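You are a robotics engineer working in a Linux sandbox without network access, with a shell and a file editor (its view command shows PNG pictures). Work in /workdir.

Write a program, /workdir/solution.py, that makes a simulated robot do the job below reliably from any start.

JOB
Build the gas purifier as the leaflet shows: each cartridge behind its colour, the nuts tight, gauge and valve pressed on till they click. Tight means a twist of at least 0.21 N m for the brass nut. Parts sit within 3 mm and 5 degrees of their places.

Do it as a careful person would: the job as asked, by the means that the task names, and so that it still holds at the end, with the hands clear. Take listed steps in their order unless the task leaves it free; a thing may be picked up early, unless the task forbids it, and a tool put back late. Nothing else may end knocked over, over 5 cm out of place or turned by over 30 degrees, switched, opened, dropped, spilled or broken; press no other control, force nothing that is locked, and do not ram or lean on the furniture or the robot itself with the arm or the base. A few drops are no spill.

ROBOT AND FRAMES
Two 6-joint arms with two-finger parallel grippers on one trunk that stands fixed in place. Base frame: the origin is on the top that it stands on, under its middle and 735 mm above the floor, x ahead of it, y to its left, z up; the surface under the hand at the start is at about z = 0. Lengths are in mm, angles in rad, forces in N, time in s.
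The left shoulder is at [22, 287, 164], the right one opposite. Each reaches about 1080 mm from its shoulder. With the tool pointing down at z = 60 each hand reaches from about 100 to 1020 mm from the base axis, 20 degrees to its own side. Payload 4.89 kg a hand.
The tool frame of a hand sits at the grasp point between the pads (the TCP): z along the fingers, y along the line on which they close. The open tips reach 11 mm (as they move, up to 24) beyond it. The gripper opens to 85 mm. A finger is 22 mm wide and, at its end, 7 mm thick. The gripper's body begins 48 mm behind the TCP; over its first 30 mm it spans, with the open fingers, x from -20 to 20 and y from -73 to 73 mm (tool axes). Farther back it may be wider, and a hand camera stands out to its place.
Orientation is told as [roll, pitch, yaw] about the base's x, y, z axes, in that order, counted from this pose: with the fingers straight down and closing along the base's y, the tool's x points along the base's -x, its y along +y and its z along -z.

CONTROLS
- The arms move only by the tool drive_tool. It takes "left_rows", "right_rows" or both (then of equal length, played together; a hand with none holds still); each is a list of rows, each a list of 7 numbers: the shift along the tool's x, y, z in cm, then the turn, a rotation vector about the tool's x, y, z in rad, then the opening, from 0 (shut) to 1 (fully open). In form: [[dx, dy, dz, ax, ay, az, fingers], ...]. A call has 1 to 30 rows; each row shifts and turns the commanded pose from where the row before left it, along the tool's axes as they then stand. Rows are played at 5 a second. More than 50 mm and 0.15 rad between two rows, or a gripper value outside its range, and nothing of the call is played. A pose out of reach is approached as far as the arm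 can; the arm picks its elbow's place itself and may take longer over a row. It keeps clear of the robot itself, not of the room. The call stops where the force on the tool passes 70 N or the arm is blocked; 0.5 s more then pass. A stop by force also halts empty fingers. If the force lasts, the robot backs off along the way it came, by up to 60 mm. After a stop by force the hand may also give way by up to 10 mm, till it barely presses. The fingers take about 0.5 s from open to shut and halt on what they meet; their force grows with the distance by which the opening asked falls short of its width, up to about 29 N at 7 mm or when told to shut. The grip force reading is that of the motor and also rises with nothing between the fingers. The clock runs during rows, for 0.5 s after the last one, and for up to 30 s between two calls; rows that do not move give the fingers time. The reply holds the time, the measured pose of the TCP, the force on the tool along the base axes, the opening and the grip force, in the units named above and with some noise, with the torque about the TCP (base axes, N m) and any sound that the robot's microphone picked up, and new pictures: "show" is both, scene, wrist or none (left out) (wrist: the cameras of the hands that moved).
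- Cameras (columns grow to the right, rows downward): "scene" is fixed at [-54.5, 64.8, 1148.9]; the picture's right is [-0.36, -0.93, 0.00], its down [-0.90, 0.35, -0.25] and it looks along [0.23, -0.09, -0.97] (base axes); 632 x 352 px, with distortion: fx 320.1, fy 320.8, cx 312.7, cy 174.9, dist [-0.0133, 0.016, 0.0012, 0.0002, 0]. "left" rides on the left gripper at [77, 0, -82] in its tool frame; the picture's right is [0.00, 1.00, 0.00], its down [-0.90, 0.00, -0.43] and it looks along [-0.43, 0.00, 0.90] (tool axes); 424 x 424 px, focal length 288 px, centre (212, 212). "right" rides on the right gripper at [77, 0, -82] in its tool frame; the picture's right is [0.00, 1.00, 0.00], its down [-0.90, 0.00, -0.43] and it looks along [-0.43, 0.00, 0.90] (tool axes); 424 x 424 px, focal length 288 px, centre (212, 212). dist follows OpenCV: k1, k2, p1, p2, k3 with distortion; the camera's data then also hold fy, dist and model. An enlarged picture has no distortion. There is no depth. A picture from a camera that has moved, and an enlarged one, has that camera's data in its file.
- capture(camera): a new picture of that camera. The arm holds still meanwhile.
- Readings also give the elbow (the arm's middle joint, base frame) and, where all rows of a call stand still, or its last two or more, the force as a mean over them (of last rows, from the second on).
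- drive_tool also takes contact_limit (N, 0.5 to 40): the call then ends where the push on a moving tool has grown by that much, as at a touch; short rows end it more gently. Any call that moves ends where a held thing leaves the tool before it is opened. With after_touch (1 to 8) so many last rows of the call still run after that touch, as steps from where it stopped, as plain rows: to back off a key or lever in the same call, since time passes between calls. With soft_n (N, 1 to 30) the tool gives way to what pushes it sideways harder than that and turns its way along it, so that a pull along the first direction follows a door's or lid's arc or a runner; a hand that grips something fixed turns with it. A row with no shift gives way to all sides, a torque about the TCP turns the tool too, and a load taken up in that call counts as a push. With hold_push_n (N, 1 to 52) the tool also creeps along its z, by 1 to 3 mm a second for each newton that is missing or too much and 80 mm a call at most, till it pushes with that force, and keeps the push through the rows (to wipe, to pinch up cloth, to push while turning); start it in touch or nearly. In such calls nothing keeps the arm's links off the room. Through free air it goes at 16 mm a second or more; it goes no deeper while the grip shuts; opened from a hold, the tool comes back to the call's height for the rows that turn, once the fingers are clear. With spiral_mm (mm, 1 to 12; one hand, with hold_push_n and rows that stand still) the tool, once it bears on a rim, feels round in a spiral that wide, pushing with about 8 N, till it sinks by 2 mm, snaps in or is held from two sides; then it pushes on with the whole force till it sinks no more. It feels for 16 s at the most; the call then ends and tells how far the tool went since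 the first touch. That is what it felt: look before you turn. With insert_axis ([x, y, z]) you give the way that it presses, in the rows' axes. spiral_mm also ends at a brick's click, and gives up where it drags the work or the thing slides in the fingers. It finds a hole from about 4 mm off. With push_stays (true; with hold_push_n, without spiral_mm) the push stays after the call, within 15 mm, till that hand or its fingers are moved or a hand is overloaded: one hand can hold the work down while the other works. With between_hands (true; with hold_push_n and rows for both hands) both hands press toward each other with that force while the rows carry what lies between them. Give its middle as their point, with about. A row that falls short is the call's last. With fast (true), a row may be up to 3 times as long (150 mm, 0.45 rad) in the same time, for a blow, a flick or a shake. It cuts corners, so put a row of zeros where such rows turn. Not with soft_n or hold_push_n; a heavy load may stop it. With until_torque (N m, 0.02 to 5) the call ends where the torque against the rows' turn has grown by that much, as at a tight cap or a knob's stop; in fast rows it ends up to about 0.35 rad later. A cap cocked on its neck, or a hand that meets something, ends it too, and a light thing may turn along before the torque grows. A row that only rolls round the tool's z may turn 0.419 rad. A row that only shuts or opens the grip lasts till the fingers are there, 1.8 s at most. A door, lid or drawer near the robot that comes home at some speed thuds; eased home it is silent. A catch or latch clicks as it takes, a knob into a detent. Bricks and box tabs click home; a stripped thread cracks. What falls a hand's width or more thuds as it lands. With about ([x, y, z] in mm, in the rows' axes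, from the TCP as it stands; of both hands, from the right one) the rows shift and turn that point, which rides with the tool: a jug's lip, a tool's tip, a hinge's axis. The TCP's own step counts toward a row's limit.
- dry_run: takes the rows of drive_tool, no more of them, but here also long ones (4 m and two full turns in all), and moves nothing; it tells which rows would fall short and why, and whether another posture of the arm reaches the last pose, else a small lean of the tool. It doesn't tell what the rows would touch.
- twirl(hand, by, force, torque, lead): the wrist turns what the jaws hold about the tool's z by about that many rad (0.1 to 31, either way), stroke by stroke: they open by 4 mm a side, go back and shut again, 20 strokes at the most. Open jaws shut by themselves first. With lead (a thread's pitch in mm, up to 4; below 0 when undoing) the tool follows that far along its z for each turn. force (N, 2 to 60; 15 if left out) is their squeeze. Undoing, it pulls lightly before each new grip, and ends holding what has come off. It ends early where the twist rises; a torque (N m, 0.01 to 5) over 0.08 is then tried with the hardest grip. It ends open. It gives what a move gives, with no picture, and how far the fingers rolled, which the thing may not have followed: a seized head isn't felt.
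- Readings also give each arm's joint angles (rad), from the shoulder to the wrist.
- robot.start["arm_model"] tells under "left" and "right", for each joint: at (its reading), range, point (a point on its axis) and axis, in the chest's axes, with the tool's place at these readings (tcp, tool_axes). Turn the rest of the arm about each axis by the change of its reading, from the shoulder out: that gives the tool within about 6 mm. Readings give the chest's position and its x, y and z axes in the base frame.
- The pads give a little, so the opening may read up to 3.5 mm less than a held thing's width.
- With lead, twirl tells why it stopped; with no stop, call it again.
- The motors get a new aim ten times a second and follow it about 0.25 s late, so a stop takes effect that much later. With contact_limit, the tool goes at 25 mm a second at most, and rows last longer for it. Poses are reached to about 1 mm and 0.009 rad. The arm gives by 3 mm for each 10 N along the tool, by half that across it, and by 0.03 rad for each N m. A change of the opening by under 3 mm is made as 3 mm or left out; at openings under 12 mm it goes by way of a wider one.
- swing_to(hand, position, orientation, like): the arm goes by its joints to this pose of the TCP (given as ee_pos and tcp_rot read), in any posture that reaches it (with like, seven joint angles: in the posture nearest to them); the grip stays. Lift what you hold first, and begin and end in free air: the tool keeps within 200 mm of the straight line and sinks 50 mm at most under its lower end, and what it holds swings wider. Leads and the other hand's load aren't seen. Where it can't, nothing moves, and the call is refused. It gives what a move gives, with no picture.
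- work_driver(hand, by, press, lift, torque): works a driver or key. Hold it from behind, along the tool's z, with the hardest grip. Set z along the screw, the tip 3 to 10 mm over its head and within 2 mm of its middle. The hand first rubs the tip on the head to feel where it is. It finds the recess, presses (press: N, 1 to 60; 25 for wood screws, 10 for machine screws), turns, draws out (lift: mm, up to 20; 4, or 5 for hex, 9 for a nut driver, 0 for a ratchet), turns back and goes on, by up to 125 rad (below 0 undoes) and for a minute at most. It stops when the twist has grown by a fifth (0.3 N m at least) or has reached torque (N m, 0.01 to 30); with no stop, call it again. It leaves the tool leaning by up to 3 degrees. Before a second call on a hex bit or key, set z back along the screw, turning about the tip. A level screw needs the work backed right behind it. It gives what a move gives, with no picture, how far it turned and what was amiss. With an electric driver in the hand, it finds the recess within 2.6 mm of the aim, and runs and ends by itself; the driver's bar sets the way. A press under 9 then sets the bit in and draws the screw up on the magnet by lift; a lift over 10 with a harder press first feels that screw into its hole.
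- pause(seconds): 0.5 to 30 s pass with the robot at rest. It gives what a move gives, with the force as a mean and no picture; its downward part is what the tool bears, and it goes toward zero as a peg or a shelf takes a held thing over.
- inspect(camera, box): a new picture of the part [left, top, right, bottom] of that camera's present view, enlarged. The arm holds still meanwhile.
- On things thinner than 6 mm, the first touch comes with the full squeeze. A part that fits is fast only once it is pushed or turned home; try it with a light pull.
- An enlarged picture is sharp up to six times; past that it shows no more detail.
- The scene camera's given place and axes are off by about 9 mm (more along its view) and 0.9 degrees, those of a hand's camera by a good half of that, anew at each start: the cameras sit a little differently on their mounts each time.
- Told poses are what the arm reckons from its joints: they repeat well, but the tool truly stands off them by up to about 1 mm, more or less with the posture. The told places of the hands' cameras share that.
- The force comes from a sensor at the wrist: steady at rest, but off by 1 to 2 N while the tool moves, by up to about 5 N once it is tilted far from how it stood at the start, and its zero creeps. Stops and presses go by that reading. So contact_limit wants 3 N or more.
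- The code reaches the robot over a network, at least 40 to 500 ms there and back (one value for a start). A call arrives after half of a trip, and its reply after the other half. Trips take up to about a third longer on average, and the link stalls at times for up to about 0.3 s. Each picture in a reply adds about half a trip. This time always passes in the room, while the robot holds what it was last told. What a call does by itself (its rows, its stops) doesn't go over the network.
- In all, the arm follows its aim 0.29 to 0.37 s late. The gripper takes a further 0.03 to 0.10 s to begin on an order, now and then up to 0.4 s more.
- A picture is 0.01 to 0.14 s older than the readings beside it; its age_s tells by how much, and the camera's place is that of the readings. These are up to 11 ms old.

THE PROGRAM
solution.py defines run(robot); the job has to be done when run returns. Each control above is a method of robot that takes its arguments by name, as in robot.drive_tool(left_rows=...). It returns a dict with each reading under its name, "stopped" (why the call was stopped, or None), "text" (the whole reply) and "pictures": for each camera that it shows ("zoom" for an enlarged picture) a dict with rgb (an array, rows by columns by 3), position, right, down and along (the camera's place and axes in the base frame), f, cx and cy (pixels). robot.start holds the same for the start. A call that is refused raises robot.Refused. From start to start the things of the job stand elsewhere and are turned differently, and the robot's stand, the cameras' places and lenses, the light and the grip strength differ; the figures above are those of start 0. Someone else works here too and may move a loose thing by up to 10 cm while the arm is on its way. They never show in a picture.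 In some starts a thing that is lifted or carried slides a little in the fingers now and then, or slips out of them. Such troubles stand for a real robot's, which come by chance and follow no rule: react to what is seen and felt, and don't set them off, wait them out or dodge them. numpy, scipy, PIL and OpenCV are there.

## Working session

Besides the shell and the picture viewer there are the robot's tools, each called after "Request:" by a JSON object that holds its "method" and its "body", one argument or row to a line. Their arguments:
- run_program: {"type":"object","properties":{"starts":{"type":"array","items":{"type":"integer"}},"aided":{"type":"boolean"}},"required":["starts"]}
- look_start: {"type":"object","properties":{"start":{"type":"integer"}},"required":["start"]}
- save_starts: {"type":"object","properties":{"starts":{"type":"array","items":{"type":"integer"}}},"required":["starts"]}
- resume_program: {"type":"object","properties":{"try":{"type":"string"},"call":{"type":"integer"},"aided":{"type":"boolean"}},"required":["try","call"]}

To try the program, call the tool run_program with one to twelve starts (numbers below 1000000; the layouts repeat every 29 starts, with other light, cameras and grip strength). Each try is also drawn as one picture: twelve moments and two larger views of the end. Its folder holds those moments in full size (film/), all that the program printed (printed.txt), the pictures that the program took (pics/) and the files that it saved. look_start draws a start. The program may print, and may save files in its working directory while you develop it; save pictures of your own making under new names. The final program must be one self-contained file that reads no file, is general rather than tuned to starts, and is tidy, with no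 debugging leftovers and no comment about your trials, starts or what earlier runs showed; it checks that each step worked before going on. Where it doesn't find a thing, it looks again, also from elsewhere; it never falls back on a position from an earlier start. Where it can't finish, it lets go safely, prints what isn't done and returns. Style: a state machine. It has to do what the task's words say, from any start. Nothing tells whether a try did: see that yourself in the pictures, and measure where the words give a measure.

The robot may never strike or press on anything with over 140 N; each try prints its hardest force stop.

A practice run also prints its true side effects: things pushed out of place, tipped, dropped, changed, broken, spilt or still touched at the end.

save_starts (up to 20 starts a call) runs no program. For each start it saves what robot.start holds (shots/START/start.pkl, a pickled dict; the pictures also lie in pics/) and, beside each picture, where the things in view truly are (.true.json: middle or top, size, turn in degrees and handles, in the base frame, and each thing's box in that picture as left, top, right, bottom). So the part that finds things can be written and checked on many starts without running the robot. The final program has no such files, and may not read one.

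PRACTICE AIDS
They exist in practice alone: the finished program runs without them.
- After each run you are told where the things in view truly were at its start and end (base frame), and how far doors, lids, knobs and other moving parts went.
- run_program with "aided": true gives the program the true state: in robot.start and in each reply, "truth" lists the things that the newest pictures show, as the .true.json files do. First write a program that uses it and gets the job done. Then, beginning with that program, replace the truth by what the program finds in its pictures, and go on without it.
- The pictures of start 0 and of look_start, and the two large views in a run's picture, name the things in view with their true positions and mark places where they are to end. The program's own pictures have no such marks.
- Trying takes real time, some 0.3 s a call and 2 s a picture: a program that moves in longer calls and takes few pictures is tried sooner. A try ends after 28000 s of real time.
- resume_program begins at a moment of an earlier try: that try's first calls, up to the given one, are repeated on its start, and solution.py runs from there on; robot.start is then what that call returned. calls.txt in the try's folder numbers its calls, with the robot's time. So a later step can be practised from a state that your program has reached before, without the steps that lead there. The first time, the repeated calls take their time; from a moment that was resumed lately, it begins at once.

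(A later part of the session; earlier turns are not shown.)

```bash
cd /workdir && cat src/a_kin.py src/b_space.py src/c_view.py
```

```text
"""Builds the gas purifier: cartridges, sleeves, lids, nuts, then gauge and valve."""
from dataclasses import dataclass, field
from enum import Enum, auto
from itertools import permutations, product

import cv2
import numpy as np
from scipy import ndimage
from scipy.optimize import least_squares
from scipy.spatial import cKDTree
from scipy.spatial.transform import Rotation

# Lengths are in mm, angles in rad and forces in N, in the base frame unless told otherwise.

HANDS = ("left", "right")
OTHER = {"left": "right", "right": "left"}
UP = np.array([0.0, 0.0, 1.0])


class Trouble(Exception):
    """A step did not work out."""


# ---------------------------------------------------------------- geometry

DOWN = np.diag([-1.0, 1.0, -1.0])


def unit(v):
    v = np.asarray(v, float)
    return v / np.maximum(np.linalg.norm(v, axis=-1, keepdims=True), 1e-12)


def turn(rotvec):
    return Rotation.from_rotvec(rotvec).as_matrix()


def rotvec_of(matrix):
    return Rotation.from_matrix(matrix).as_rotvec()


def yawed(yaw):
    c, s = np.cos(yaw), np.sin(yaw)
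    return np.array([[c, -s, 0.0], [s, c, 0.0], [0.0, 0.0, 1.0]])


def tool_axes(yaw, lean=0.0):
    """Axes of a tool that points down, its tips leant toward its heading by `lean`."""
    return yawed(yaw) @ turn([0.0, -lean, 0.0]) @ DOWN


def heading(yaw):
    return np.array([np.cos(yaw), np.sin(yaw), 0.0])


def wrap(angle):
    return (angle + np.pi) % (2 * np.pi) - np.pi


def at_height(point, z):
    return np.array([point[0], point[1], z], float)


def flat_distance(a, b):
    return float(np.hypot(a[0] - b[0], a[1] - b[1]))


def dot(a, b):
    return np.sum(a * b, axis=-1)


def across(axis):
    """Two unit vectors at right angles to `axis` and to each other."""
    first = unit(np.cross(axis, [1.0, 0.0, 0.0] if abs(axis[0]) < 0.8 else [0.0, 1.0, 0.0]))
    return first, np.cross(axis, first)


# ---------------------------------------------------------------- the arms

UPPER_ARM, FOREARM, WRIST_STEP, TOOL_LENGTH = 425.0, 392.0, 100.0, 242.0
SHOULDER_SIDE, FOREARM_SIDE, WRIST_SIDE = 138.0, 7.0, 134.0
ARM_JOINTS = [0, 1, 3, 4, 5, 6]
FULL_OPENING = 85.0
CAMERA_PLACE = np.array([77.0, 0.0, -82.0])
CAMERA_AXES = np.array([[0.0, 1.0, 0.0], [-0.9026, 0.0, -0.4305], [-0.4305, 0.0, 0.9026]]).T


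def tip_reach(opening):
    """How far the finger tips stand beyond the TCP at this opening."""
    return float(np.sqrt(57.15 ** 2 - (opening / 2 - 5) ** 2) - 32.1)


def balls_along(a, b, radius, count):
    share = np.linspace(0, 1, count)[:, None]
    centres = a[..., None, :] * (1 - share) + b[..., None, :] * share
    return np.concatenate([centres, np.full(centres.shape[:-1] + (1,), float(radius))], -1)


def hand_balls(opening):
    """Gripper and camera as balls [x, y, z, radius] in the tool frame."""
    half, tip = opening / 2, tip_reach(opening)
    balls = [(0, 0, -100, 42), (0, 0, -128, 42), (0, -20, -70, 23), (0, 20, -70, 23),
             (84, 0, -97, 26), (55, 0, -112, 13)]
    for side in (-1, 1):
        for x in (-6, 6):
            balls += [(x, side * (half + 3.5), tip - 5 - 8 * k, 5) for k in range(4)]
            balls += [(x, side * (half + 7), tip - 20 - 10 * k, 7) for k in range(3)]
        balls += [(0, side * (half + 14), tip - 52, 15),
                  (0, side * (half / 2 + 33), tip / 2 - 60, 17),
                  (0, side * (half / 5 + 48), -80, 17)]
    return np.array(balls, float)


class Kinematics:
    """One arm in its elbow-up, wrist-down posture; joints come as arrays [..., 6]."""

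    def __init__(self, model, chest):
        self.foot = np.array(model["point"][0]) + [0.0, 0.0, chest[2]]
        self.side = float(np.sign(model["axis"][0][2]))
        self.limits = np.array(model["range"])[ARM_JOINTS]

    def chain(self, q):
        s = self.side
        a, zero = s * q[..., 0], np.zeros(q.shape[:-1])
        out = np.stack([np.cos(a), np.sin(a), zero], -1)
        left = np.stack([-np.sin(a), np.cos(a), zero], -1)

        def leaning(angle):
            return np.sin(angle)[..., None] * out + np.cos(angle)[..., None] * UP

        pitch = q[..., 1] + q[..., 2] - q[..., 3]
        elbow = self.foot + UPPER_ARM * leaning(q[..., 1])
        wrist = elbow + FOREARM * leaning(q[..., 1] + q[..., 2])
        step = leaning(pitch + np.pi / 2)
        z = -np.sin(q[..., 4:5]) * leaning(pitch) + np.cos(q[..., 4:5]) * s * left
        x = -np.cos(q[..., 5:6]) * step - np.sin(q[..., 5:6]) * s * np.cross(z, step)
        centre = wrist + s * WRIST_SIDE * left + WRIST_STEP * step
        return s * left, elbow, wrist, step, centre, np.stack([x, np.cross(z, x), z], -1)

    def forward(self, q):
        centre, axes = self.chain(np.asarray(q, float))[-2:]
        return centre + TOOL_LENGTH * axes[..., 2], axes

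    def inverse(self, position, axes):
        """Joints for these poses; NaN where they are out of reach."""
        s, z = self.side, axes[..., 2]
        centre = position - TOOL_LENGTH * z - self.foot
        with np.errstate(invalid="ignore"):
            radius = np.hypot(centre[..., 0], centre[..., 1])
            a = wrap(np.arctan2(centre[..., 1], centre[..., 0]) - np.arcsin(s * WRIST_SIDE / radius))
            out = np.stack([np.cos(a), np.sin(a), 0 * a], -1)
            left = np.stack([-np.sin(a), np.cos(a), 0 * a], -1)
            step = unit(np.cross(z, left))
            pitch = np.arctan2(-step[..., 2], dot(step, out))
            wrist = centre - WRIST_STEP * step
            reach, rise = dot(wrist, out), wrist[..., 2]
            bend = np.arccos((reach ** 2 + rise ** 2 - UPPER_ARM ** 2 - FOREARM ** 2)
                             / (2 * UPPER_ARM * FOREARM))
            lift = np.arctan2(reach, rise) - np.arctan2(FOREARM * np.sin(bend),
                                                        UPPER_ARM + FOREARM * np.cos(bend))
            sway = np.arccos(np.clip(s * dot(z, left), -1, 1))
            roll = np.arctan2(-s * dot(axes[..., 0], np.cross(z, step)), -dot(axes[..., 0], step))
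            q = np.stack(np.broadcast_arrays(s * a, lift, bend, lift + bend - pitch, sway, roll), -1)
            fine = ((q > self.limits[:, 0] + 0.04) & (q < self.limits[:, 1] - 0.04)).all(-1)
            fine &= (bend > 0.3) & (np.abs(sway - np.pi / 2) < 1.2)
        return np.where(fine[..., None], q, np.nan)

    def balls(self, q, hand):
        """The arm as groups of balls, from the shoulder out; `hand` rides on the tool."""
        inward, elbow, wrist, step, centre, axes = self.chain(np.asarray(q, float))
        foot, z = np.broadcast_to(self.foot, elbow.shape), axes[..., 2]
        wrist_inner = wrist + WRIST_SIDE * inward
        riding = np.einsum("...ij,nj->...ni", axes, hand[:, :3]) + (centre + TOOL_LENGTH * z)[..., None, :]
        groups = {
            "post": [balls_along(foot - [0, 0, 130], foot + [0, 0, 15], 64, 5),
                     balls_along(foot - [0, 0, 175], foot, 80, 1)],
            "shoulder": [balls_along(foot + 50 * inward, foot + 160 * inward, 61, 5)],
            "upper": [balls_along(foot + SHOULDER_SIDE * inward, elbow + SHOULDER_SIDE * inward, 52, 10),
                      balls_along(elbow + 15 * inward, elbow + 155 * inward, 62, 4)],
            "fore": [balls_along(elbow + FOREARM_SIDE * inward, wrist + FOREARM_SIDE * inward, 43, 11)],
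            "wrist": [balls_along(wrist - 15 * inward, wrist_inner, 42, 5),
                      balls_along(wrist_inner - 20 * step, centre, 42, 4),
                      balls_along(centre - 20 * z, centre + 85 * z, 42, 4)],
            "hand": [np.concatenate([riding, np.broadcast_to(hand[:, 3:], riding.shape[:-1] + (1,))], -1)],
        }
        return {name: np.concatenate(balls, -2) for name, balls in groups.items()}


# ---------------------------------------------------------------- obstacles

@dataclass(eq=False)
class Post:
    """An upright cylinder."""
    place: np.ndarray
    radius: float
    top: float

    def distance(self, p):
        side = np.hypot(p[..., 0] - self.place[0], p[..., 1] - self.place[1]) - self.radius
        over = p[..., 2] - self.top
        return np.hypot(np.maximum(side, 0), np.maximum(over, 0)) + np.minimum(np.maximum(side, over), 0)


@dataclass(eq=False)
class Bar:
    """A cylinder with round ends."""
    start: np.ndarray
    end: np.ndarray
    radius: float

    def distance(self, p):
        way = self.end - self.start
        share = np.clip((p - self.start) @ way / (way @ way), 0, 1)
        return np.linalg.norm(p - self.start - share[..., None] * way, axis=-1) - self.radius


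@dataclass(eq=False)
class Box:
    centre: np.ndarray
    axes: np.ndarray
    half: np.ndarray

    def distance(self, p):
        beyond = np.abs((p - self.centre) @ self.axes) - self.half
        return np.linalg.norm(np.maximum(beyond, 0), axis=-1) + np.minimum(beyond.max(-1), 0)

    def corners(self):
        signs = np.array([[x, y, z] for x in (-1, 1) for y in (-1, 1) for z in (-1, 1)])
        return self.centre + (signs * self.half) @ self.axes.T


@dataclass(eq=False)
class Balls:
    balls: np.ndarray

    def distance(self, p):
        flat = p.reshape(-1, 3)
        squares = (flat ** 2).sum(1)[:, None] - 2 * flat @ self.balls[:, :3].T + (self.balls[:, :3] ** 2).sum(1)
        return (np.sqrt(np.maximum(squares, 0)) - self.balls[:, 3]).min(1).reshape(p.shape[:-1])


MAST = [Post(np.zeros(2), 50.0, 100.0),
        Box(np.array([-20.0, 0.0, 107.0]), np.eye(3), np.array([104.0, 28.0, 14.0])),
        Bar(np.array([0.0, 0.0, 110.0]), np.array([-170.0, 0.0, 860.0]), 20.0),
        Box(np.array([-160.0, 0.0, 880.0]), np.eye(3), np.array([110.0, 100.0, 80.0]))]
MAST_BALLS = np.vstack([balls_along(MAST[2].start, MAST[2].end, 22, 30), balls_along(20 * UP, 80 * UP, 56, 3),
                        balls_along(np.array([-105.0, 0.0, 107.0]), np.array([65.0, 0.0, 107.0]), 36, 8)])

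# A taller bench stands behind the table on the left, so nothing swings out over that edge low down.
BENCH = Box(np.array([-597.0, 1075.0, 0.0]), np.eye(3), np.array([500.0, 750.0, 190.0]))


# ---------------------------------------------------------------- pictures

LIGHTER = np.array([1.0, 1.0, 1.0]) / 3
YELLOWER = np.array([0.5, 0.5, -1.0])
ANY_STEP = np.zeros(3)


def step_up(value, low, high):
    return np.clip((value - low) / (high - low), 0, 1)


class View:
    """One picture of a hand's camera, with the robot's own parts masked out."""

    def __init__(self, picture, arm, robot_balls):
        self.arm = arm
        self.rgb = np.asarray(picture["rgb"], np.float32)
        self.size = np.array(self.rgb.shape[1::-1])
        self.focal = float(picture["f"])
        self.centre = np.array([picture["cx"], picture["cy"]]) - 0.5
        told_axes = np.array([picture["right"], picture["down"], picture["along"]], float).T
        self.told_axes = Rotation.from_matrix(told_axes).as_matrix()
        self.tool_place, self.tool_axes = arm.position, self.told_axes @ CAMERA_AXES.T
        self.told_place = self.tool_place + self.tool_axes @ CAMERA_PLACE
        self.robot_balls = robot_balls
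        self.smooth = cv2.GaussianBlur(self.rgb, (0, 0), 0.8)
        self.refresh()

    def refresh(self):
        """Takes up the arm's latest estimate of how the camera sits on its mount."""
        self.place, self.axes = self.camera(self.arm.mount_error)
        self.open = ~self.cover(self.robot_balls)
        self.cache = {}

    def camera(self, error):
        return self.told_place + self.told_axes @ error[:3], self.told_axes @ turn(error[3:])

    def project(self, points, error=None):
        place, axes = (self.place, self.axes) if error is None else self.camera(error)
        local = (points - place) @ axes
        return self.centre + self.focal * local[..., :2] / np.maximum(local[..., 2:], 1e-3)

    def rays(self, pixels):
        flat = (np.asarray(pixels, float) - self.centre) / self.focal
        return np.concatenate([flat, np.ones(flat.shape[:-1] + (1,))], -1) @ self.axes.T

    def on_level(self, pixels, z):
        rays = self.rays(pixels)
        return self.place + rays * (z - self.place[2]) / np.minimum(rays[..., 2:], -1e-3)

    def pixel_size(self, point):
        return float((point - self.place) @ self.axes[:, 2]) / self.focal

    def cover(self, balls):
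        """The pixels that these balls hide."""
        small = 4
        columns, rows = np.meshgrid(*[(np.arange(n // small) + 0.5) * small - 0.5 for n in self.size])
        rays = unit(self.rays(np.stack([columns, rows], -1))).astype(np.float32)
        offsets = balls[:, :3] - self.place
        squares = dot(offsets, offsets) - balls[:, 3] ** 2
        ahead = squares > 25
        hit = (rays @ offsets[ahead].T.astype(np.float32) > np.sqrt(squares[ahead])).any(-1)
        return cv2.resize(hit.astype(np.float32), tuple(self.size)) > 0.2

    def outline(self, points, grow=0):
        """The pixels inside the convex outline of these points."""
        mask = np.zeros(self.rgb.shape[:2], np.uint8)
        pixels = np.clip(self.project(points), -3e4, 3e4)[(points - self.place) @ self.axes[:, 2] > 5]
        if len(pixels) > 2:
            hull = np.round(cv2.convexHull(pixels.astype(np.float32)) * 16).astype(np.int32)
            cv2.fillConvexPoly(mask, hull, 1, cv2.LINE_8, 4)
            if grow:
                cv2.polylines(mask, [hull], True, 1, int(2 * grow + 1), cv2.LINE_8, 4)
        return mask > 0

    def sample(self, image, pixels):
        """The image's values at these pixels; zero outside it."""
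        flat = np.clip(pixels, -1e4, 1e4).reshape(-1, pixels.shape[-2], 2).astype(np.float32)
        values = cv2.remap(image.astype(np.float32, copy=False), flat, None, cv2.INTER_LINEAR)
        return values.reshape(pixels.shape[:-1] + image.shape[2:])

    def tones(self):
        """The picture with the table's own colour, light and vignetting divided out."""
        if "tones" not in self.cache:
            small = cv2.resize(self.rgb, None, fx=0.25, fy=0.25, interpolation=cv2.INTER_AREA) + 2
            usable = cv2.resize(self.open.astype(np.float32), small.shape[1::-1]) > 0.99
            light = small.mean(2)
            bright = usable & (light >= np.percentile(light[usable], 65)) if usable.sum() > 50 else light > 0
            white = np.median(small[bright], 0)
            tint = small / white / (small / white).mean(2, keepdims=True)
            plain = usable & (np.abs(tint - 1).max(2) < 0.035)
            table = np.broadcast_to(white, small.shape)
            for share in (0.62, 0.85, 0.9):
                weight = (plain & (light > share * table.mean(2))).astype(np.float32)[..., None]
                total = cv2.GaussianBlur(small * weight, (0, 0), 9) + 0.01 * white
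                table = total / (cv2.GaussianBlur(weight, (0, 0), 9)[..., None] + 0.01)
            self.cache["tones"] = (self.smooth + 2) / cv2.resize(table.astype(np.float32), tuple(self.size))
        return self.cache["tones"]

    def colour(self, name):
        """How much each pixel looks like this colour, from 0 to 1."""
        if name not in self.cache:
            self.cache[name] = COLOURS[name](*np.moveaxis(self.tones(), -1, 0)).astype(np.float32)
        return self.cache[name]


def redness(r, g, b):
    """0 for yellow, 1 for pure red."""
    return (r - g) / np.maximum(r - b, 0.03)


def warmth(r, g, b):
    return (r - b) / (r + 0.1)


COLOURS = {
    "brass": lambda r, g, b: step_up(warmth(r, g, b), 0.2, 0.4) * step_up(redness(r, g, b), 0.58, 0.45),
    "orange": lambda r, g, b: (step_up(warmth(r, g, b), 0.25, 0.45) * step_up(redness(r, g, b), 0.42, 0.55)
                               * step_up(redness(r, g, b), 0.93, 0.83)),
    "red": lambda r, g, b: step_up(warmth(r, g, b), 0.22, 0.4) * step_up(redness(r, g, b), 0.8, 0.92),
    "blue": lambda r, g, b: step_up((b - (r + g) / 2) / (b + 0.1), 0.22, 0.4),
    "black": lambda r, g, b: step_up(np.maximum(np.maximum(r, g), b), 0.62, 0.45) * step_up(abs(r - b), 0.2, 0.12),
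    "clear": lambda r, g, b: (step_up(((g + b) / 2 - r) / (g + 0.1), 0.015, 0.07) * step_up(g, 0.3, 0.45)
                              * step_up((b - g) / (g + 0.1), 0.2, 0.12)),
}


# ---------------------------------------------------------------- fitting edges

@dataclass
class Edges:
    """Points on a thing's visible edges, each with its tangent, outward way and colour step."""
    points: np.ndarray
    tangents: np.ndarray
    outward: np.ndarray
    inside: np.ndarray

    @staticmethod
    def of(points, tangents, outward, inside):
        return Edges(*(np.broadcast_to(np.asarray(a, float), points.shape)
                       for a in (points, tangents, outward, inside)))

    @staticmethod
    def join(pieces):
        return Edges(*(np.vstack(arrays) for arrays in zip(*(vars(p).values() for p in pieces))))

    def where(self, keep):
        return Edges(*(a[keep] for a in vars(self).values()))


def line_edges(start, end, outward, inside, spacing=4.0):
    count = max(int(np.linalg.norm(end - start) / spacing), 2)
    return Edges.of(start + (np.arange(count)[:, None] + 0.5) / count * (end - start), unit(end - start),
                    outward, inside)


def ring_edges(centre, axis, radius, inside, count=48):
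    first, second = across(axis)
    angle = np.arange(count)[:, None] * 2 * np.pi / count
    outward = np.cos(angle) * first + np.sin(angle) * second
    return Edges.of(centre + radius * outward, np.cross(axis, outward), outward, inside)


def facing(edges, eye):
    """How squarely the wall at each edge point faces the eye; below zero it is turned away."""
    return dot(edges.outward, unit(eye - edges.points))


def flank_edges(foot, axis, length, radius, eye, inside, spacing=3.0):
    """The two lines along which a cylinder's wall turns away from the eye."""
    toward = eye - foot - ((eye - foot) @ axis) * axis
    share = radius / max(np.linalg.norm(toward), radius)
    toward, lines = unit(toward), []
    for side in (-1, 1):
        outward = share * toward + side * np.sqrt(1 - share ** 2) * np.cross(axis, toward)
        start = foot + radius * outward
        lines.append(line_edges(start, start + length * axis, outward, inside, spacing))
    return Edges.join(lines).where(np.full(2 * len(lines[0].points), share < 0.7))


def hidden_by(edges, eye, foot, axis, length, radius):
    """Which edge points a cylinder hides from the eye."""
    sight = eye - edges.points
    start, speed = (edges.points - foot) @ axis, sight @ axis
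    speed = np.where(np.abs(speed) < 1e-6, 1e-6, speed)
    first, last = np.clip(np.sort([-start / speed, (length - start) / speed], 0), 0, 1)
    offset, drift = edges.points - foot - start[:, None] * axis, sight - speed[:, None] * axis
    nearest = np.clip(-dot(offset, drift) / np.maximum(dot(drift, drift), 1e-9), first, last)
    return (last > first) & (np.linalg.norm(offset + nearest[:, None] * drift, axis=1) < radius)


@dataclass
class Sighting:
    """Where the edge points of a thing (in its own frame) were found in a view."""
    view: View
    points: np.ndarray
    pixels: np.ndarray
    normals: np.ndarray
    weights: np.ndarray
    looked_for: int

    def misfit(self, place, axes, error=None):
        return dot(self.view.project(place + self.points @ axes.T, error) - self.pixels, self.normals)


def sight_edges(view, edges, place, axes, reach, usable=None):
    """Looks `reach` pixels to both sides of each edge point for the step in colour."""
    points = place + edges.points @ axes.T
    pixels = view.project(points)
    along = unit(view.project(points + 0.2 * edges.tangents @ axes.T) - pixels)
    normals = along[:, ::-1] * [1, -1]
    normals *= np.sign(dot(normals, view.project(points + 0.2 * edges.outward @ axes.T) - pixels) + 1e-12)[:, None]
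    offsets = np.arange(-reach - 1, reach + 1.01, 0.5)
    lines = pixels[:, None] + offsets[:, None] * normals[:, None]
    seen = np.zeros(len(points), bool)
    if len(points):
        seen = (view.sample(view.open if usable is None else usable, lines) > 0.99).all(1)
    if not seen.any():
        return Sighting(view, np.zeros((0, 3)), np.zeros((0, 2)), np.zeros((0, 2)), np.zeros(0), 0)
    lines, along, inside = lines[seen], along[seen], edges.inside[seen]
    profile = np.mean([view.sample(view.tones(), lines + k * along[:, None]) for k in (-1.0, 0.0, 1.0)], 0)
    fall = profile[:, :-2] - profile[:, 2:]
    strength = np.where(inside.any(1)[:, None], dot(fall, inside[:, None]), np.linalg.norm(fall, axis=2) / 1.7)
    offsets = offsets[1:-1]
    peaks = (strength[:, 1:-1] >= strength[:, :-2]) & (strength[:, 1:-1] > strength[:, 2:])
    rating = np.where(peaks, strength[:, 1:-1], -1) * np.exp(-0.5 * (offsets[1:-1] / reach) ** 2)
    best, rows = rating.argmax(1) + 1, np.arange(len(rating))
    before, peak, after = (strength[rows, best + k] for k in (-1, 0, 1))
    found = offsets[best] + 0.25 * (before - after) / np.minimum(before - 2 * peak + after, -1e-9)
    good = (rating.max(1) > 0) & (peak > 0.008)
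    return Sighting(view, edges.points[seen][good], (pixels[seen] + found[:, None] * normals[seen])[good],
                    normals[seen][good], np.sqrt(step_up(peak[good], 0.0, 0.06)), int(seen.sum()))


def robust_fit(misfit, start, prior, tolerance):
    """Minimises pixel misfits, with outliers played down, and the `prior` terms in full."""
    values = np.array(start, float)
    for _ in range(6):
        base = misfit(values)
        slopes = np.stack([(misfit(values + 1e-4 * e) - base) / 1e-4 for e in np.eye(len(values))], 1)
        weight = 1 / (1 + (base / tolerance) ** 2)
        pull = prior(values)
        pull_slopes = np.stack([(prior(values + 1e-4 * e) - pull) / 1e-4 for e in np.eye(len(values))], 1)
        values -= np.linalg.lstsq(np.vstack([slopes * weight[:, None], pull_slopes]),
                                  np.concatenate([base * weight, pull]), rcond=None)[0]
    return values


def fit_pose(views, edges_for, pose_of, start, spread, reaches, usable=None):
    """Fits a thing's pose to its edges; gives the parameters and the share of edges that agree."""
    values, agreeing, looked_for = np.array(start, float), 0.0, 0
    for reach in reaches:
        place, axes = pose_of(values)
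        sightings = [sight_edges(view, edges_for((view.place - place) @ axes), place, axes, reach, usable)
                     for view in views]
        looked_for = sum(s.looked_for for s in sightings)
        if sum(len(s.points) for s in sightings) < 8:
            return values, 0.0

        def misfit(v):
            pose = pose_of(v)
            return np.concatenate([s.misfit(*pose) * s.weights for s in sightings])

        values = robust_fit(misfit, values, lambda v: (v - start) / spread, max(0.6, reach / 3))
        agreeing = sum((s.weights * (np.abs(s.misfit(*pose_of(values))) < 0.9)).sum() for s in sightings)
    return values, agreeing / max(looked_for, 1)
```

```bash
cd /workdir && cat src/e_motion.py src/f_cell.py
```

```text
# ---------------------------------------------------------------- moving

NO_LOAD = np.zeros((0, 4))
LINK_HULL = {"post": 6.0, "shoulder": 22.0, "upper": 28.0, "fore": 16.0, "wrist": 6.0, "hand": 0.0}
ROW_SHIFT, ROW_TURN, ROWS_PER_CALL = 45.0, 0.14, 30
TRAVEL_ROOM = 20.0
OVER_PARTS = 112.0


def pose_line(position, axes, to_position, to_axes, count):
    """`count` poses on the straight way from one pose to another, the last included."""
    share = np.arange(1, count + 1)[:, None] / count
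    return position + share * (to_position - position), axes @ turn(share * rotvec_of(axes.T @ to_axes))


class Arm:
    """One arm: its latest readings, what it carries, and its moves."""

    def __init__(self, cell, name):
        self.cell, self.name = cell, name
        start = cell.robot.start
        self.kinematics = Kinematics(start["arm_model"][name], start["chest position"])
        self.asked_opening = FULL_OPENING
        self.load = NO_LOAD
        self.mount_error = np.zeros(6)

    def reading(self, key):
        return np.array(self.cell.readings[f"{self.name}_{key}"], float)

    @property
    def position(self):
        return self.reading("ee_pos")

    @property
    def axes(self):
        return Rotation.from_euler("xyz", self.reading("tcp_rot")).as_matrix() @ DOWN

    @property
    def joints(self):
        return self.reading("joint angles")[ARM_JOINTS]

    @property
    def opening(self):
        return float(np.clip(self.reading("opening"), 0, FULL_OPENING))

    def riding_balls(self):
        return np.vstack([hand_balls(self.opening), self.load])

    def hull(self, joints, riding):
        """The arm's groups of balls, grown to the size with which the links meet things."""
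        groups = self.kinematics.balls(joints, riding)
        return {name: balls + [0, 0, 0, LINK_HULL[name]] for name, balls in groups.items()}

    def clearance(self, joints, riding=None, ignore=(), other_joints=None, floor=0.0):
        """Room left round the arm at each of these joint readings; below zero is a collision."""
        joints = np.atleast_2d(joints)
        room = np.full(len(joints), -np.inf)
        valid = ~np.isnan(joints).any(1)
        if not valid.any():
            return room
        groups = self.hull(joints[valid], self.riding_balls() if riding is None else riding)
        other = self.cell.arms[OTHER[self.name]]
        partner = other.hull(other.joints if other_joints is None else other_joints, other.riding_balls())
        things = MAST + [BENCH, Balls(np.vstack(list(partner.values())))] + self.cell.obstacles(ignore)

        def gap(balls):
            return np.min([(thing.distance(balls[..., :3]) - balls[..., 3]).min(1) for thing in things], 0)

        def own_gap(first, second):
            apart = np.linalg.norm(first[:, :, None, :3] - second[:, None, :, :3], axis=-1)
            return (apart - first[:, :, None, 3] - second[:, None, :, 3]).min((1, 2))

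        trunk = np.concatenate([groups["shoulder"], groups["upper"][:, :10]], 1)
        outer = np.concatenate([groups["wrist"], groups["hand"]], 1)
        reaching = np.concatenate([groups["upper"][:, 3:], groups["fore"], outer], 1)
        gaps = [gap(reaching), (reaching[..., 2] - reaching[..., 3]).min(1) - max(floor, self.cell.floor)]
        # The robot knows these gaps exactly, so a few millimetres are as good as ample room.
        for exact in (gap(trunk[:, :8]), own_gap(outer, np.concatenate([groups["post"], trunk], 1)),
                      own_gap(groups["fore"][:, 4:], groups["post"])):
            gaps.append(5.0 * exact)
        room[valid] = np.min(gaps, 0)
        return room

    # -- planning

    def straight(self, joints, position, axes=None):
        """The joints along a straight move of the tool from where `joints` put it."""
        start, start_axes = self.kinematics.forward(joints)
        axes = start_axes if axes is None else axes
        count = max(np.linalg.norm(position - start) / 15, np.linalg.norm(rotvec_of(start_axes.T @ axes)) / 0.1)
        return self.kinematics.inverse(*pose_line(start, start_axes, position, axes, int(count) + 1))

    def sweep(self, joints, goal):
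        count = int(np.abs((goal - joints) * [3.0, 2.5, 2.0, 1.2, 1.0, 0.6]).max() / 0.06) + 1
        return np.linspace(joints, goal, count + 1)[1:]

    def route_over(self, start, goal, height, via=None):
        """Up to `height`, across by the joints (by way of `via`), and down to the goal."""
        ends = []
        for joints in (start, goal):
            position = self.kinematics.forward(joints)[0]
            rise = self.straight(joints, at_height(position, height)) if position[2] < height - 1 else NO_LOAD
            if np.isnan(rise).any():
                return None
            ends.append(np.array([joints, *rise]))
        stops = [ends[0][-1], ends[1][-1]] if via is None else [ends[0][-1], via, ends[1][-1]]
        legs = [ends[0][1:]] + [self.sweep(a, b) for a, b in zip(stops, stops[1:])] + [ends[1][-2::-1]]
        return [leg for leg in legs if len(leg)]

    def route(self, goal, start=None, **around):
        """The lowest way to the goal that passes over all loose parts with room to spare, or None.

        It comes as legs of joint readings. Room may be short only while leaving or arriving."""
        start = self.joints if start is None else start
        if self.clearance(goal, **around)[0] < 0:
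            return None
        riding = around.get("riding", self.riding_balls())
        hang = max((riding[:, 3] - riding[:, :3] @ self.kinematics.forward(q)[1][2]).max() for q in (start, goal))
        trials = [(OVER_PARTS + hang + more, None) for more in (0, 35, 70, 120, 190, 280, 380)] + [(0.0, None)]
        random = np.random.default_rng(0)
        for _ in range(40):
            via = (start + goal) / 2 + random.normal(0, [0.5, 0.35, 0.35, 0.0, 0.0, 0.5])
            via[3] = via[1] + via[2]
            inside = (via > self.kinematics.limits[:, 0] + 0.1) & (via < self.kinematics.limits[:, 1] - 0.1)
            if inside.all() and self.kinematics.forward(via)[0][2] > OVER_PARTS + hang:
                trials.append((random.choice([0.0, 330.0, 420.0]), via))
        best, best_room = None, 3.0
        for height, via in trials:
            legs = self.route_over(start, goal, height, via)
            if legs is None:
                continue
            room = self.clearance(np.vstack([start, *legs]), **around)
            ends = np.minimum(np.maximum.accumulate(room), np.maximum.accumulate(room[::-1])[::-1])
            tightest = room[room < ends - 1.5].min(initial=np.inf)
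            if tightest >= TRAVEL_ROOM:
                return legs
            if tightest > best_room:
                best, best_room = legs, tightest
        return best

    # -- driving

    def rows_through(self, positions, orientations):
        rows, position, axes = [], self.position, self.axes
        for to_position, to_axes in zip(positions, orientations):
            rows.append([*(axes.T @ (to_position - position) / 10), *rotvec_of(axes.T @ to_axes),
                         self.asked_opening / FULL_OPENING])
            position, axes = to_position, to_axes
        return np.array(rows).tolist()

    def play(self, rows, **options):
        """Plays rows; gives the reply of the last call, or of the one that was stopped."""
        for first in range(0, len(rows), ROWS_PER_CALL):
            reply = self.cell.call("drive_tool", **{f"{self.name}_rows": rows[first:first + ROWS_PER_CALL]},
                                   **options)
            if reply["stopped"]:
                break
        return reply

    def follow(self, legs):
        positions, orientations = [self.position], [self.axes]
        for leg in legs:
            places, turns = self.kinematics.forward(leg)
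            for k in range(len(leg)):
                if (k == len(leg) - 1 or np.linalg.norm(places[k + 1] - positions[-1]) > ROW_SHIFT
                        or np.linalg.norm(rotvec_of(orientations[-1].T @ turns[k + 1])) > ROW_TURN):
                    positions.append(places[k])
                    orientations.append(turns[k])
        return self.play(self.rows_through(positions[1:], orientations[1:]))

    def travel(self, goal):
        """Goes to these joint readings by a free way."""
        for _ in range(3):
            legs = self.route(goal)
            if legs is None:
                raise Trouble(f"the {self.name} arm finds no free way")
            reply = self.follow(legs)
            if reply["stopped"]:
                raise Trouble(f"the {self.name} arm was stopped: {reply['stopped']}")
            if np.abs(self.joints - goal).max() < 0.05:
                return
        raise Trouble(f"the {self.name} arm falls short of its aim")

    def move(self, position, axes=None, step=ROW_SHIFT, **options):
        """Moves the tool in a straight line, `step` mm a row at most."""
        axes = self.axes if axes is None else axes
        count = max(np.linalg.norm(position - self.position) / step,
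                    np.linalg.norm(rotvec_of(self.axes.T @ axes)) / ROW_TURN)
        return self.play(self.rows_through(*pose_line(self.position, self.axes, position, axes, int(count) + 1)),
                         **options)

    def set_opening(self, opening):
        self.asked_opening = float(np.clip(opening, 0, FULL_OPENING))
        return self.play([[0.0] * 6 + [self.asked_opening / FULL_OPENING]])


# ---------------------------------------------------------------- the work cell

PICTURE_SIZE, FOCAL = 424, 288.0
OVER_LEAFLETS = 280.0


def high_pose(inward, lean=0.0):
    """Joints that hold the hand high over the table, with the arm turned `inward`."""
    return np.array([inward, 0.0, 1.05, 1.05 + lean, np.pi / 2, 0.0])


class Cell:
    """The robot and what is known of the things round it."""

    def __init__(self, robot):
        self.robot, self.readings = robot, robot.start
        self.arms = {hand: Arm(self, hand) for hand in HANDS}
        self.floor = OVER_LEAFLETS
        self.manifold, self.boards, self.parts = None, [], []

    def call(self, control, **arguments):
        try:
            reply = getattr(self.robot, control)(**arguments)
        except self.robot.Refused as refusal:
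            raise Trouble(f"{control} was refused: {refusal}") from refusal
        if "left_ee_pos" in reply:
            self.readings = reply
        return reply

    def obstacles(self, ignore=()):
        fixed = self.boards + ([] if self.manifold is None else self.manifold.solids())
        return fixed + [part for part in self.parts if part not in ignore]

    def look(self, arm, points=None):
        """A new view from this hand, enlarged round `points` if they are given."""
        if points is None:
            picture = self.call("capture", camera=arm.name)["pictures"][arm.name]
        else:
            local = ((points - arm.position) @ arm.axes - CAMERA_PLACE) @ CAMERA_AXES
            pixels = np.clip(PICTURE_SIZE / 2 + FOCAL * local[:, :2] / np.maximum(local[:, 2:], 20), 0, PICTURE_SIZE)
            half = int(np.clip(np.ptp(pixels, axis=0).max() / 2 + 14, 36, PICTURE_SIZE / 2))
            x, y = np.clip((pixels.min(0) + pixels.max(0)) / 2, half, PICTURE_SIZE - half).astype(int).tolist()
            picture = self.call("inspect", camera=arm.name, box=[x - half, y - half, x + half, y + half])
            picture = picture["pictures"]["zoom"]
        return View(picture, arm, self.robot_balls(arm))

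    def robot_balls(self, arm):
        """All of the robot that may show in this hand's pictures."""
        own, other = (a.kinematics.balls(a.joints, hand_balls(a.opening)) for a in (arm, self.arms[OTHER[arm.name]]))
        fingers = own.pop("hand") + [0, 0, 0, 1.0]
        return np.vstack([fingers, np.vstack([*own.values(), *other.values(), MAST_BALLS]) + [0, 0, 0, 7.0]])

    def vantages(self, arm, target, yaw, distance, lean=0.0):
        """Joints from which the hand's camera sees `target`, those most like the asked ones first."""
        choices = sorted(product((0, 60, 130, 210), (0.0, -0.3, 0.3, -0.6), (0.0, -0.3, 0.3), (-0.08, -0.33)),
                         key=lambda c: c[0] + 200 * abs(c[1]) + 250 * abs(c[2]) + 200 * abs(c[3]))
        positions, orientations = [], []
        for farther, more_lean, right, down in choices:
            axes = tool_axes(yaw, lean + more_lean)
            sight = CAMERA_AXES @ unit([right, down, 1.0])
            positions.append(target - axes @ ((distance + farther) * sight + CAMERA_PLACE))
            orientations.append(axes)
        joints = arm.kinematics.inverse(np.array(positions), np.array(orientations))
        return joints[arm.clearance(joints, floor=OVER_PARTS) > 15]

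    def go_to_see(self, arm, target, yaw, distance, lean=0.0):
        """Brings the hand's camera to a place from which it sees `target`; False if there is none."""
        for joints in self.vantages(arm, target, yaw, distance, lean)[:2]:
            if arm.route(joints) is not None:
                arm.travel(joints)
                return True
        return False
```

```bash
cd /workdir && cat src/d1_manifold.py src/d2_boards.py
```

```text
# ---------------------------------------------------------------- the manifold

# Its own frame: the origin is on the table under the middle rod, x toward its back, y toward the gauge.
BLOCK_FRONT, BLOCK_BACK, BLOCK_SIDE, BLOCK_TOP = -88.0, 40.0, 124.0, 30.0
ROD_PITCH, ROD_RADIUS, ROD_TOP = 80.0, 4.0, 155.0
ROD_SIDES = (ROD_PITCH, 0.0, -ROD_PITCH)
BOSS_RADIUS, BOSS_TOP = 18.0, 42.0
PORT_AHEAD, PORT_SIDE, PORT_RADIUS, PORT_TOP = -64.0, 40.0, 4.5, 51.0
HEX_RADIUS, HEX_TOP = 10.2, 38.4


def manifold_edges(eye):
    corners = np.array([[BLOCK_FRONT, -BLOCK_SIDE, BLOCK_TOP], [BLOCK_BACK, -BLOCK_SIDE, BLOCK_TOP],
                        [BLOCK_BACK, BLOCK_SIDE, BLOCK_TOP], [BLOCK_FRONT, BLOCK_SIDE, BLOCK_TOP]])
    pieces = []
    for start, end in zip(corners, np.roll(corners, -1, 0)):
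        edge = line_edges(start, end, unit(np.cross(end - start, UP)), LIGHTER)
        pieces += [edge.where(facing(edge, eye) > 0.1),
                   line_edges(start, end, edge.outward[0], ANY_STEP).where(facing(edge, eye) < -0.02)]
    for y in ROD_SIDES:
        for z, inside in ((BOSS_TOP, LIGHTER), (BLOCK_TOP, -LIGHTER)):
            ring = ring_edges(np.array([0.0, y, z]), UP, BOSS_RADIUS, inside)
            pieces.append(ring.where(facing(ring, eye) > 0.15))
        pieces.append(flank_edges(np.array([0.0, y, BOSS_TOP + 5]), UP, ROD_TOP - BOSS_TOP - 20, ROD_RADIUS,
                                  eye, -LIGHTER))
    for y in (-PORT_SIDE, PORT_SIDE):
        corners = [np.array([PORT_AHEAD, y, 0.0]) + HEX_RADIUS * heading(k * np.pi / 3) for k in range(7)]
        for start, end in zip(corners, corners[1:]):
            outward = unit(np.cross(end - start, UP))
            z = BLOCK_TOP if outward @ (eye - start) > 0 else HEX_TOP
            edge = line_edges(start + z * UP, end + z * UP, outward, YELLOWER, 2.5)
            pieces.append(edge.where(~hidden_by(edge, eye, np.array([PORT_AHEAD, y, HEX_TOP]), UP,
                                                PORT_TOP - HEX_TOP + 1, PORT_RADIUS + 1)))
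    return Edges.join(pieces)


def level_pose(values):
    """The pose of an upright thing from x, y, yaw and, if given, its height over the table."""
    return np.array([values[0], values[1], values[3] if len(values) > 3 else 0.0]), yawed(values[2])


def spot_manifold(view):
    """The manifold's x, y and yaw from its pair of brass ports, and how well its edges agree."""
    count, _, stats, centres = cv2.connectedComponentsWithStats(
        ((view.colour("brass") > 0.3) & view.open).astype(np.uint8))
    spots = view.on_level(centres[1:], HEX_TOP + 2)
    ports = [spot for spot, area in zip(spots, stats[1:, cv2.CC_STAT_AREA])
             if 100 < area * view.pixel_size(spot) ** 2 < 900]
    best, best_share = None, 0.0
    for gauge_port in ports:
        for valve_port in ports:
            if abs(flat_distance(gauge_port, valve_port) - 2 * PORT_SIDE) < 8:
                side = gauge_port - valve_port
                yaw = np.arctan2(-side[0], side[1])
                start = np.array([*((gauge_port + valve_port) / 2 - PORT_AHEAD * heading(yaw))[:2], yaw])
                values, share = fit_pose([view], manifold_edges, level_pose, start, np.array([5.0, 5.0, 0.05]),
                                         (5, 3, 2))
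                shown = view.sample(view.open, view.project(
                    level_pose(values)[0] + manifold_edges(1e3 * UP).points @ yawed(values[2]).T)[None]).mean()
                if share * min(1.0, shown / 0.7) > best_share:
                    best, best_share = values, share * min(1.0, shown / 0.7)
    return best, best_share


class Manifold:
    """Where the manifold stands, for each hand as that hand reckons."""

    def __init__(self, values):
        self.values = np.array(values[:3], float)
        self.by_hand = {hand: np.append(self.values, 0.0) for hand in HANDS}
        self.views = []

    @property
    def yaw(self):
        return self.values[2]

    def point(self, local, hand=None):
        place, axes = level_pose(self.values if hand is None else self.by_hand[hand])
        return place + np.asarray(local, float) @ axes.T

    def box(self, low, high):
        low, high = np.array(low, float), np.array(high, float)
        return Box(self.point((low + high) / 2), yawed(self.yaw), (high - low) / 2)

    def envelope(self):
        return self.box([BLOCK_FRONT, -BLOCK_SIDE, 0], [BLOCK_BACK, BLOCK_SIDE, ROD_TOP])

    def solids(self):
        """The block, the lugs and hose nipples on its ends, the rods and the ports."""
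        return [self.box([BLOCK_FRONT, -BLOCK_SIDE, 0], [BLOCK_BACK, BLOCK_SIDE, BLOCK_TOP]),
                self.box([-38, -BLOCK_SIDE - 22, 0], [32, BLOCK_SIDE + 22, 24]),
                *(Post(self.point([0, y, 0]), ROD_RADIUS, ROD_TOP) for y in ROD_SIDES),
                *(Post(self.point([PORT_AHEAD, y, 0]), PORT_RADIUS, PORT_TOP) for y in (-PORT_SIDE, PORT_SIDE))]

    def add_view(self, view):
        """Keeps a view for the calibration if the manifold shows well in it."""
        values, share = spot_manifold(view)
        if share < 0.5 or flat_distance(values, self.values) > 40:
            values, share = fit_pose([view], manifold_edges, level_pose, self.by_hand[view.arm.name],
                                     np.array([8.0, 8.0, 0.02, 4.0]), (12, 8, 5, 3, 2))
        if share >= 0.5:
            self.views.append((view, values))
        return share >= 0.5

    def calibrate(self, arms):
        """Solves for the manifold's pose and for how both cameras sit on their mounts."""
        spread = np.array([1e3, 1e3, 10.0] + [4.0, 4.0, 4.0, 0.007, 0.007, 0.007, 0.8, 0.8, 0.002, 0.6] * 2)
        start = np.concatenate([self.values, np.zeros(20)])
        values, poses = start, [pose for _, pose in self.views]

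        def of_hand(v, hand):
            own = v[3 + 10 * HANDS.index(hand):][:10]
            return own[:6], np.append(v[:3], 0.0) + own[6:]

        for reach in (4, 3, 2):
            sightings = []
            for (view, _), pose in zip(self.views, poses):
                place, axes = level_pose(pose)
                sightings.append(sight_edges(view, manifold_edges((view.place - place) @ axes), place, axes, reach))

            def misfit(v):
                parts = []
                for s in sightings:
                    error, pose = of_hand(v, s.view.arm.name)
                    parts.append(s.misfit(*level_pose(pose), error) * s.weights)
                return np.concatenate(parts)

            values = robust_fit(misfit, values, lambda v: 1.5 * (v - start) / spread, 30.0 if reach == 4 else 1.5)
            values = robust_fit(misfit, values, lambda v: 1.5 * (v - start) / spread, 1.0)
            for hand in HANDS:
                arms[hand].mount_error, self.by_hand[hand] = of_hand(values, hand)
            for view, _ in self.views:
                view.refresh()
            poses = [self.by_hand[view.arm.name] for view, _ in self.views]
        self.values = values[:3]
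        self.views = [(view, pose) for (view, _), pose in zip(self.views, poses)]
        return float(np.median(np.abs(misfit(values))))


# ---------------------------------------------------------------- leaflets

def features(view):
    if "features" not in view.cache:
        grey = cv2.cvtColor(np.clip(view.tones() * 220, 0, 255).astype(np.uint8), cv2.COLOR_RGB2GRAY)
        keys, descriptors = cv2.SIFT_create(contrastThreshold=0.015, sigma=1.2).detectAndCompute(
            grey, view.open.astype(np.uint8))
        rays = unit(view.rays(np.array([key.pt for key in keys]).reshape(-1, 2) - 0.25))
        view.cache["features"] = rays, descriptors
    return view.cache["features"]


def raised_points(views):
    """Points well above the table, triangulated from the features that two views share."""
    points = [np.zeros((0, 3))]
    for k, first in enumerate(views):
        for second in views[:k]:
            base = second.place - first.place
            (rays_a, marks_a), (rays_b, marks_b) = features(first), features(second)
            if np.linalg.norm(base) < 60 or min(len(rays_a), len(rays_b)) < 2:
                continue
            cosine = rays_a @ rays_b.T
            sine2 = np.maximum(1 - cosine ** 2, 1e-6)
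            depth_a = ((rays_a @ base)[:, None] - cosine * (rays_b @ base)) / sine2
            z = first.place[2] + depth_a * rays_a[:, 2:]
            off_plane = np.abs(unit(np.cross(base, rays_a)) @ rays_b.T)
            possible = (off_plane < 0.03) & (sine2 > 0.01) & (depth_a > 80) & (z > -30) & (z < 330)
            unlike = np.sqrt(np.maximum(dot(marks_a, marks_a)[:, None] - 2 * marks_a @ marks_b.T
                                        + dot(marks_b, marks_b), 0))
            unlike = np.where(possible, unlike, 420.0)
            best, next_best = np.partition(unlike, 1, axis=1)[:, :2].T
            match = unlike.argmin(1)
            good = (best < 0.75 * next_best) & (unlike.argmin(0)[match] == np.arange(len(match)))
            points.append(first.place + depth_a[good, match[good]][:, None] * rays_a[good])
    points = np.vstack(points)
    return points[(points[:, 2] > 15) & (np.hypot(points[:, 0], points[:, 1]) < 1400)]


BOARD_WIDTH, BOARD_TOP, BOARD_SLOPE, BOARD_DEPTH = 420.0, 265.0, 0.51, 193.0


@dataclass(eq=False)
class Board:
    """A standing leaflet: `place` is the middle of its front edge, and it leans back along `yaw`."""
    place: np.ndarray
    yaw: float
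    half_width: float

    def distance(self, p):
        x, y, z = np.moveaxis((p - self.place) @ yawed(self.yaw), -1, 0)
        back_slope = (BOARD_DEPTH - BOARD_SLOPE * BOARD_TOP) / BOARD_TOP
        section = np.max([(BOARD_SLOPE * z - x) / np.hypot(1, BOARD_SLOPE), z - BOARD_TOP,
                          (x - BOARD_DEPTH + back_slope * z) / np.hypot(1, back_slope)], 0)
        side = np.abs(y) - self.half_width
        return np.hypot(np.maximum(section, 0), np.maximum(side, 0)) + np.minimum(np.maximum(section, side), 0)

    def corners(self):
        section = [(0.0, 0.0), (BOARD_SLOPE * BOARD_TOP, BOARD_TOP), (BOARD_DEPTH, 0.0)]
        local = [[x, side * self.half_width, z] for x, z in section for side in (-1, 1)]
        return self.place + np.array(local) @ yawed(self.yaw).T


def find_boards(points):
    """The leaning sheets in a cloud of points."""
    boards = []
    while len(points) > 30 and len(boards) < 3:
        most, best = 0, None
        for yaw in np.radians(np.arange(0, 360, 2)):
            x, y, z = (points @ yawed(yaw)).T
            counts, xs, ys = np.histogram2d(x - BOARD_SLOPE * z, y, (500, 150), [[-1500, 1500]] * 2,
                                            weights=np.minimum(z / 100, 1))
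            counts = ndimage.uniform_filter(counts, (3, 21), mode="constant") * 63
            i, j = np.unravel_index(counts.argmax(), counts.shape)
            if counts[i, j] > most:
                most, best = counts[i, j], (yaw, xs[i] + 3, ys[j] + 10)
        if most < 25:
            break
        yaw, front, middle = best
        for _ in range(4):
            x, y, z = (points @ yawed(yaw)).T
            on = (np.abs(x - BOARD_SLOPE * z - front) < 12) & (np.abs(y - middle) < 235) & (z < BOARD_TOP + 15)
            slope = np.polyfit(y[on], (x - BOARD_SLOPE * z)[on], 1)[0]
            yaw -= slope
            x, y, z = (points[on] @ yawed(yaw)).T
            front, (low, high) = np.median(x - BOARD_SLOPE * z), np.percentile(y, [0.7, 99.3])
            middle = (low + high) / 2
        unseen = max(0.0, BOARD_WIDTH - 35 - (high - low)) / 2
        board = Board(yawed(yaw) @ [front, middle, 0.0], yaw, BOARD_WIDTH / 2 + 4 + unseen)
        if np.ptp(np.percentile(z, [5, 95])) > 90 and high - low > 120:
            boards.append(board)
        points = points[(board.distance(points) > 40) & ~on]
    return boards
```

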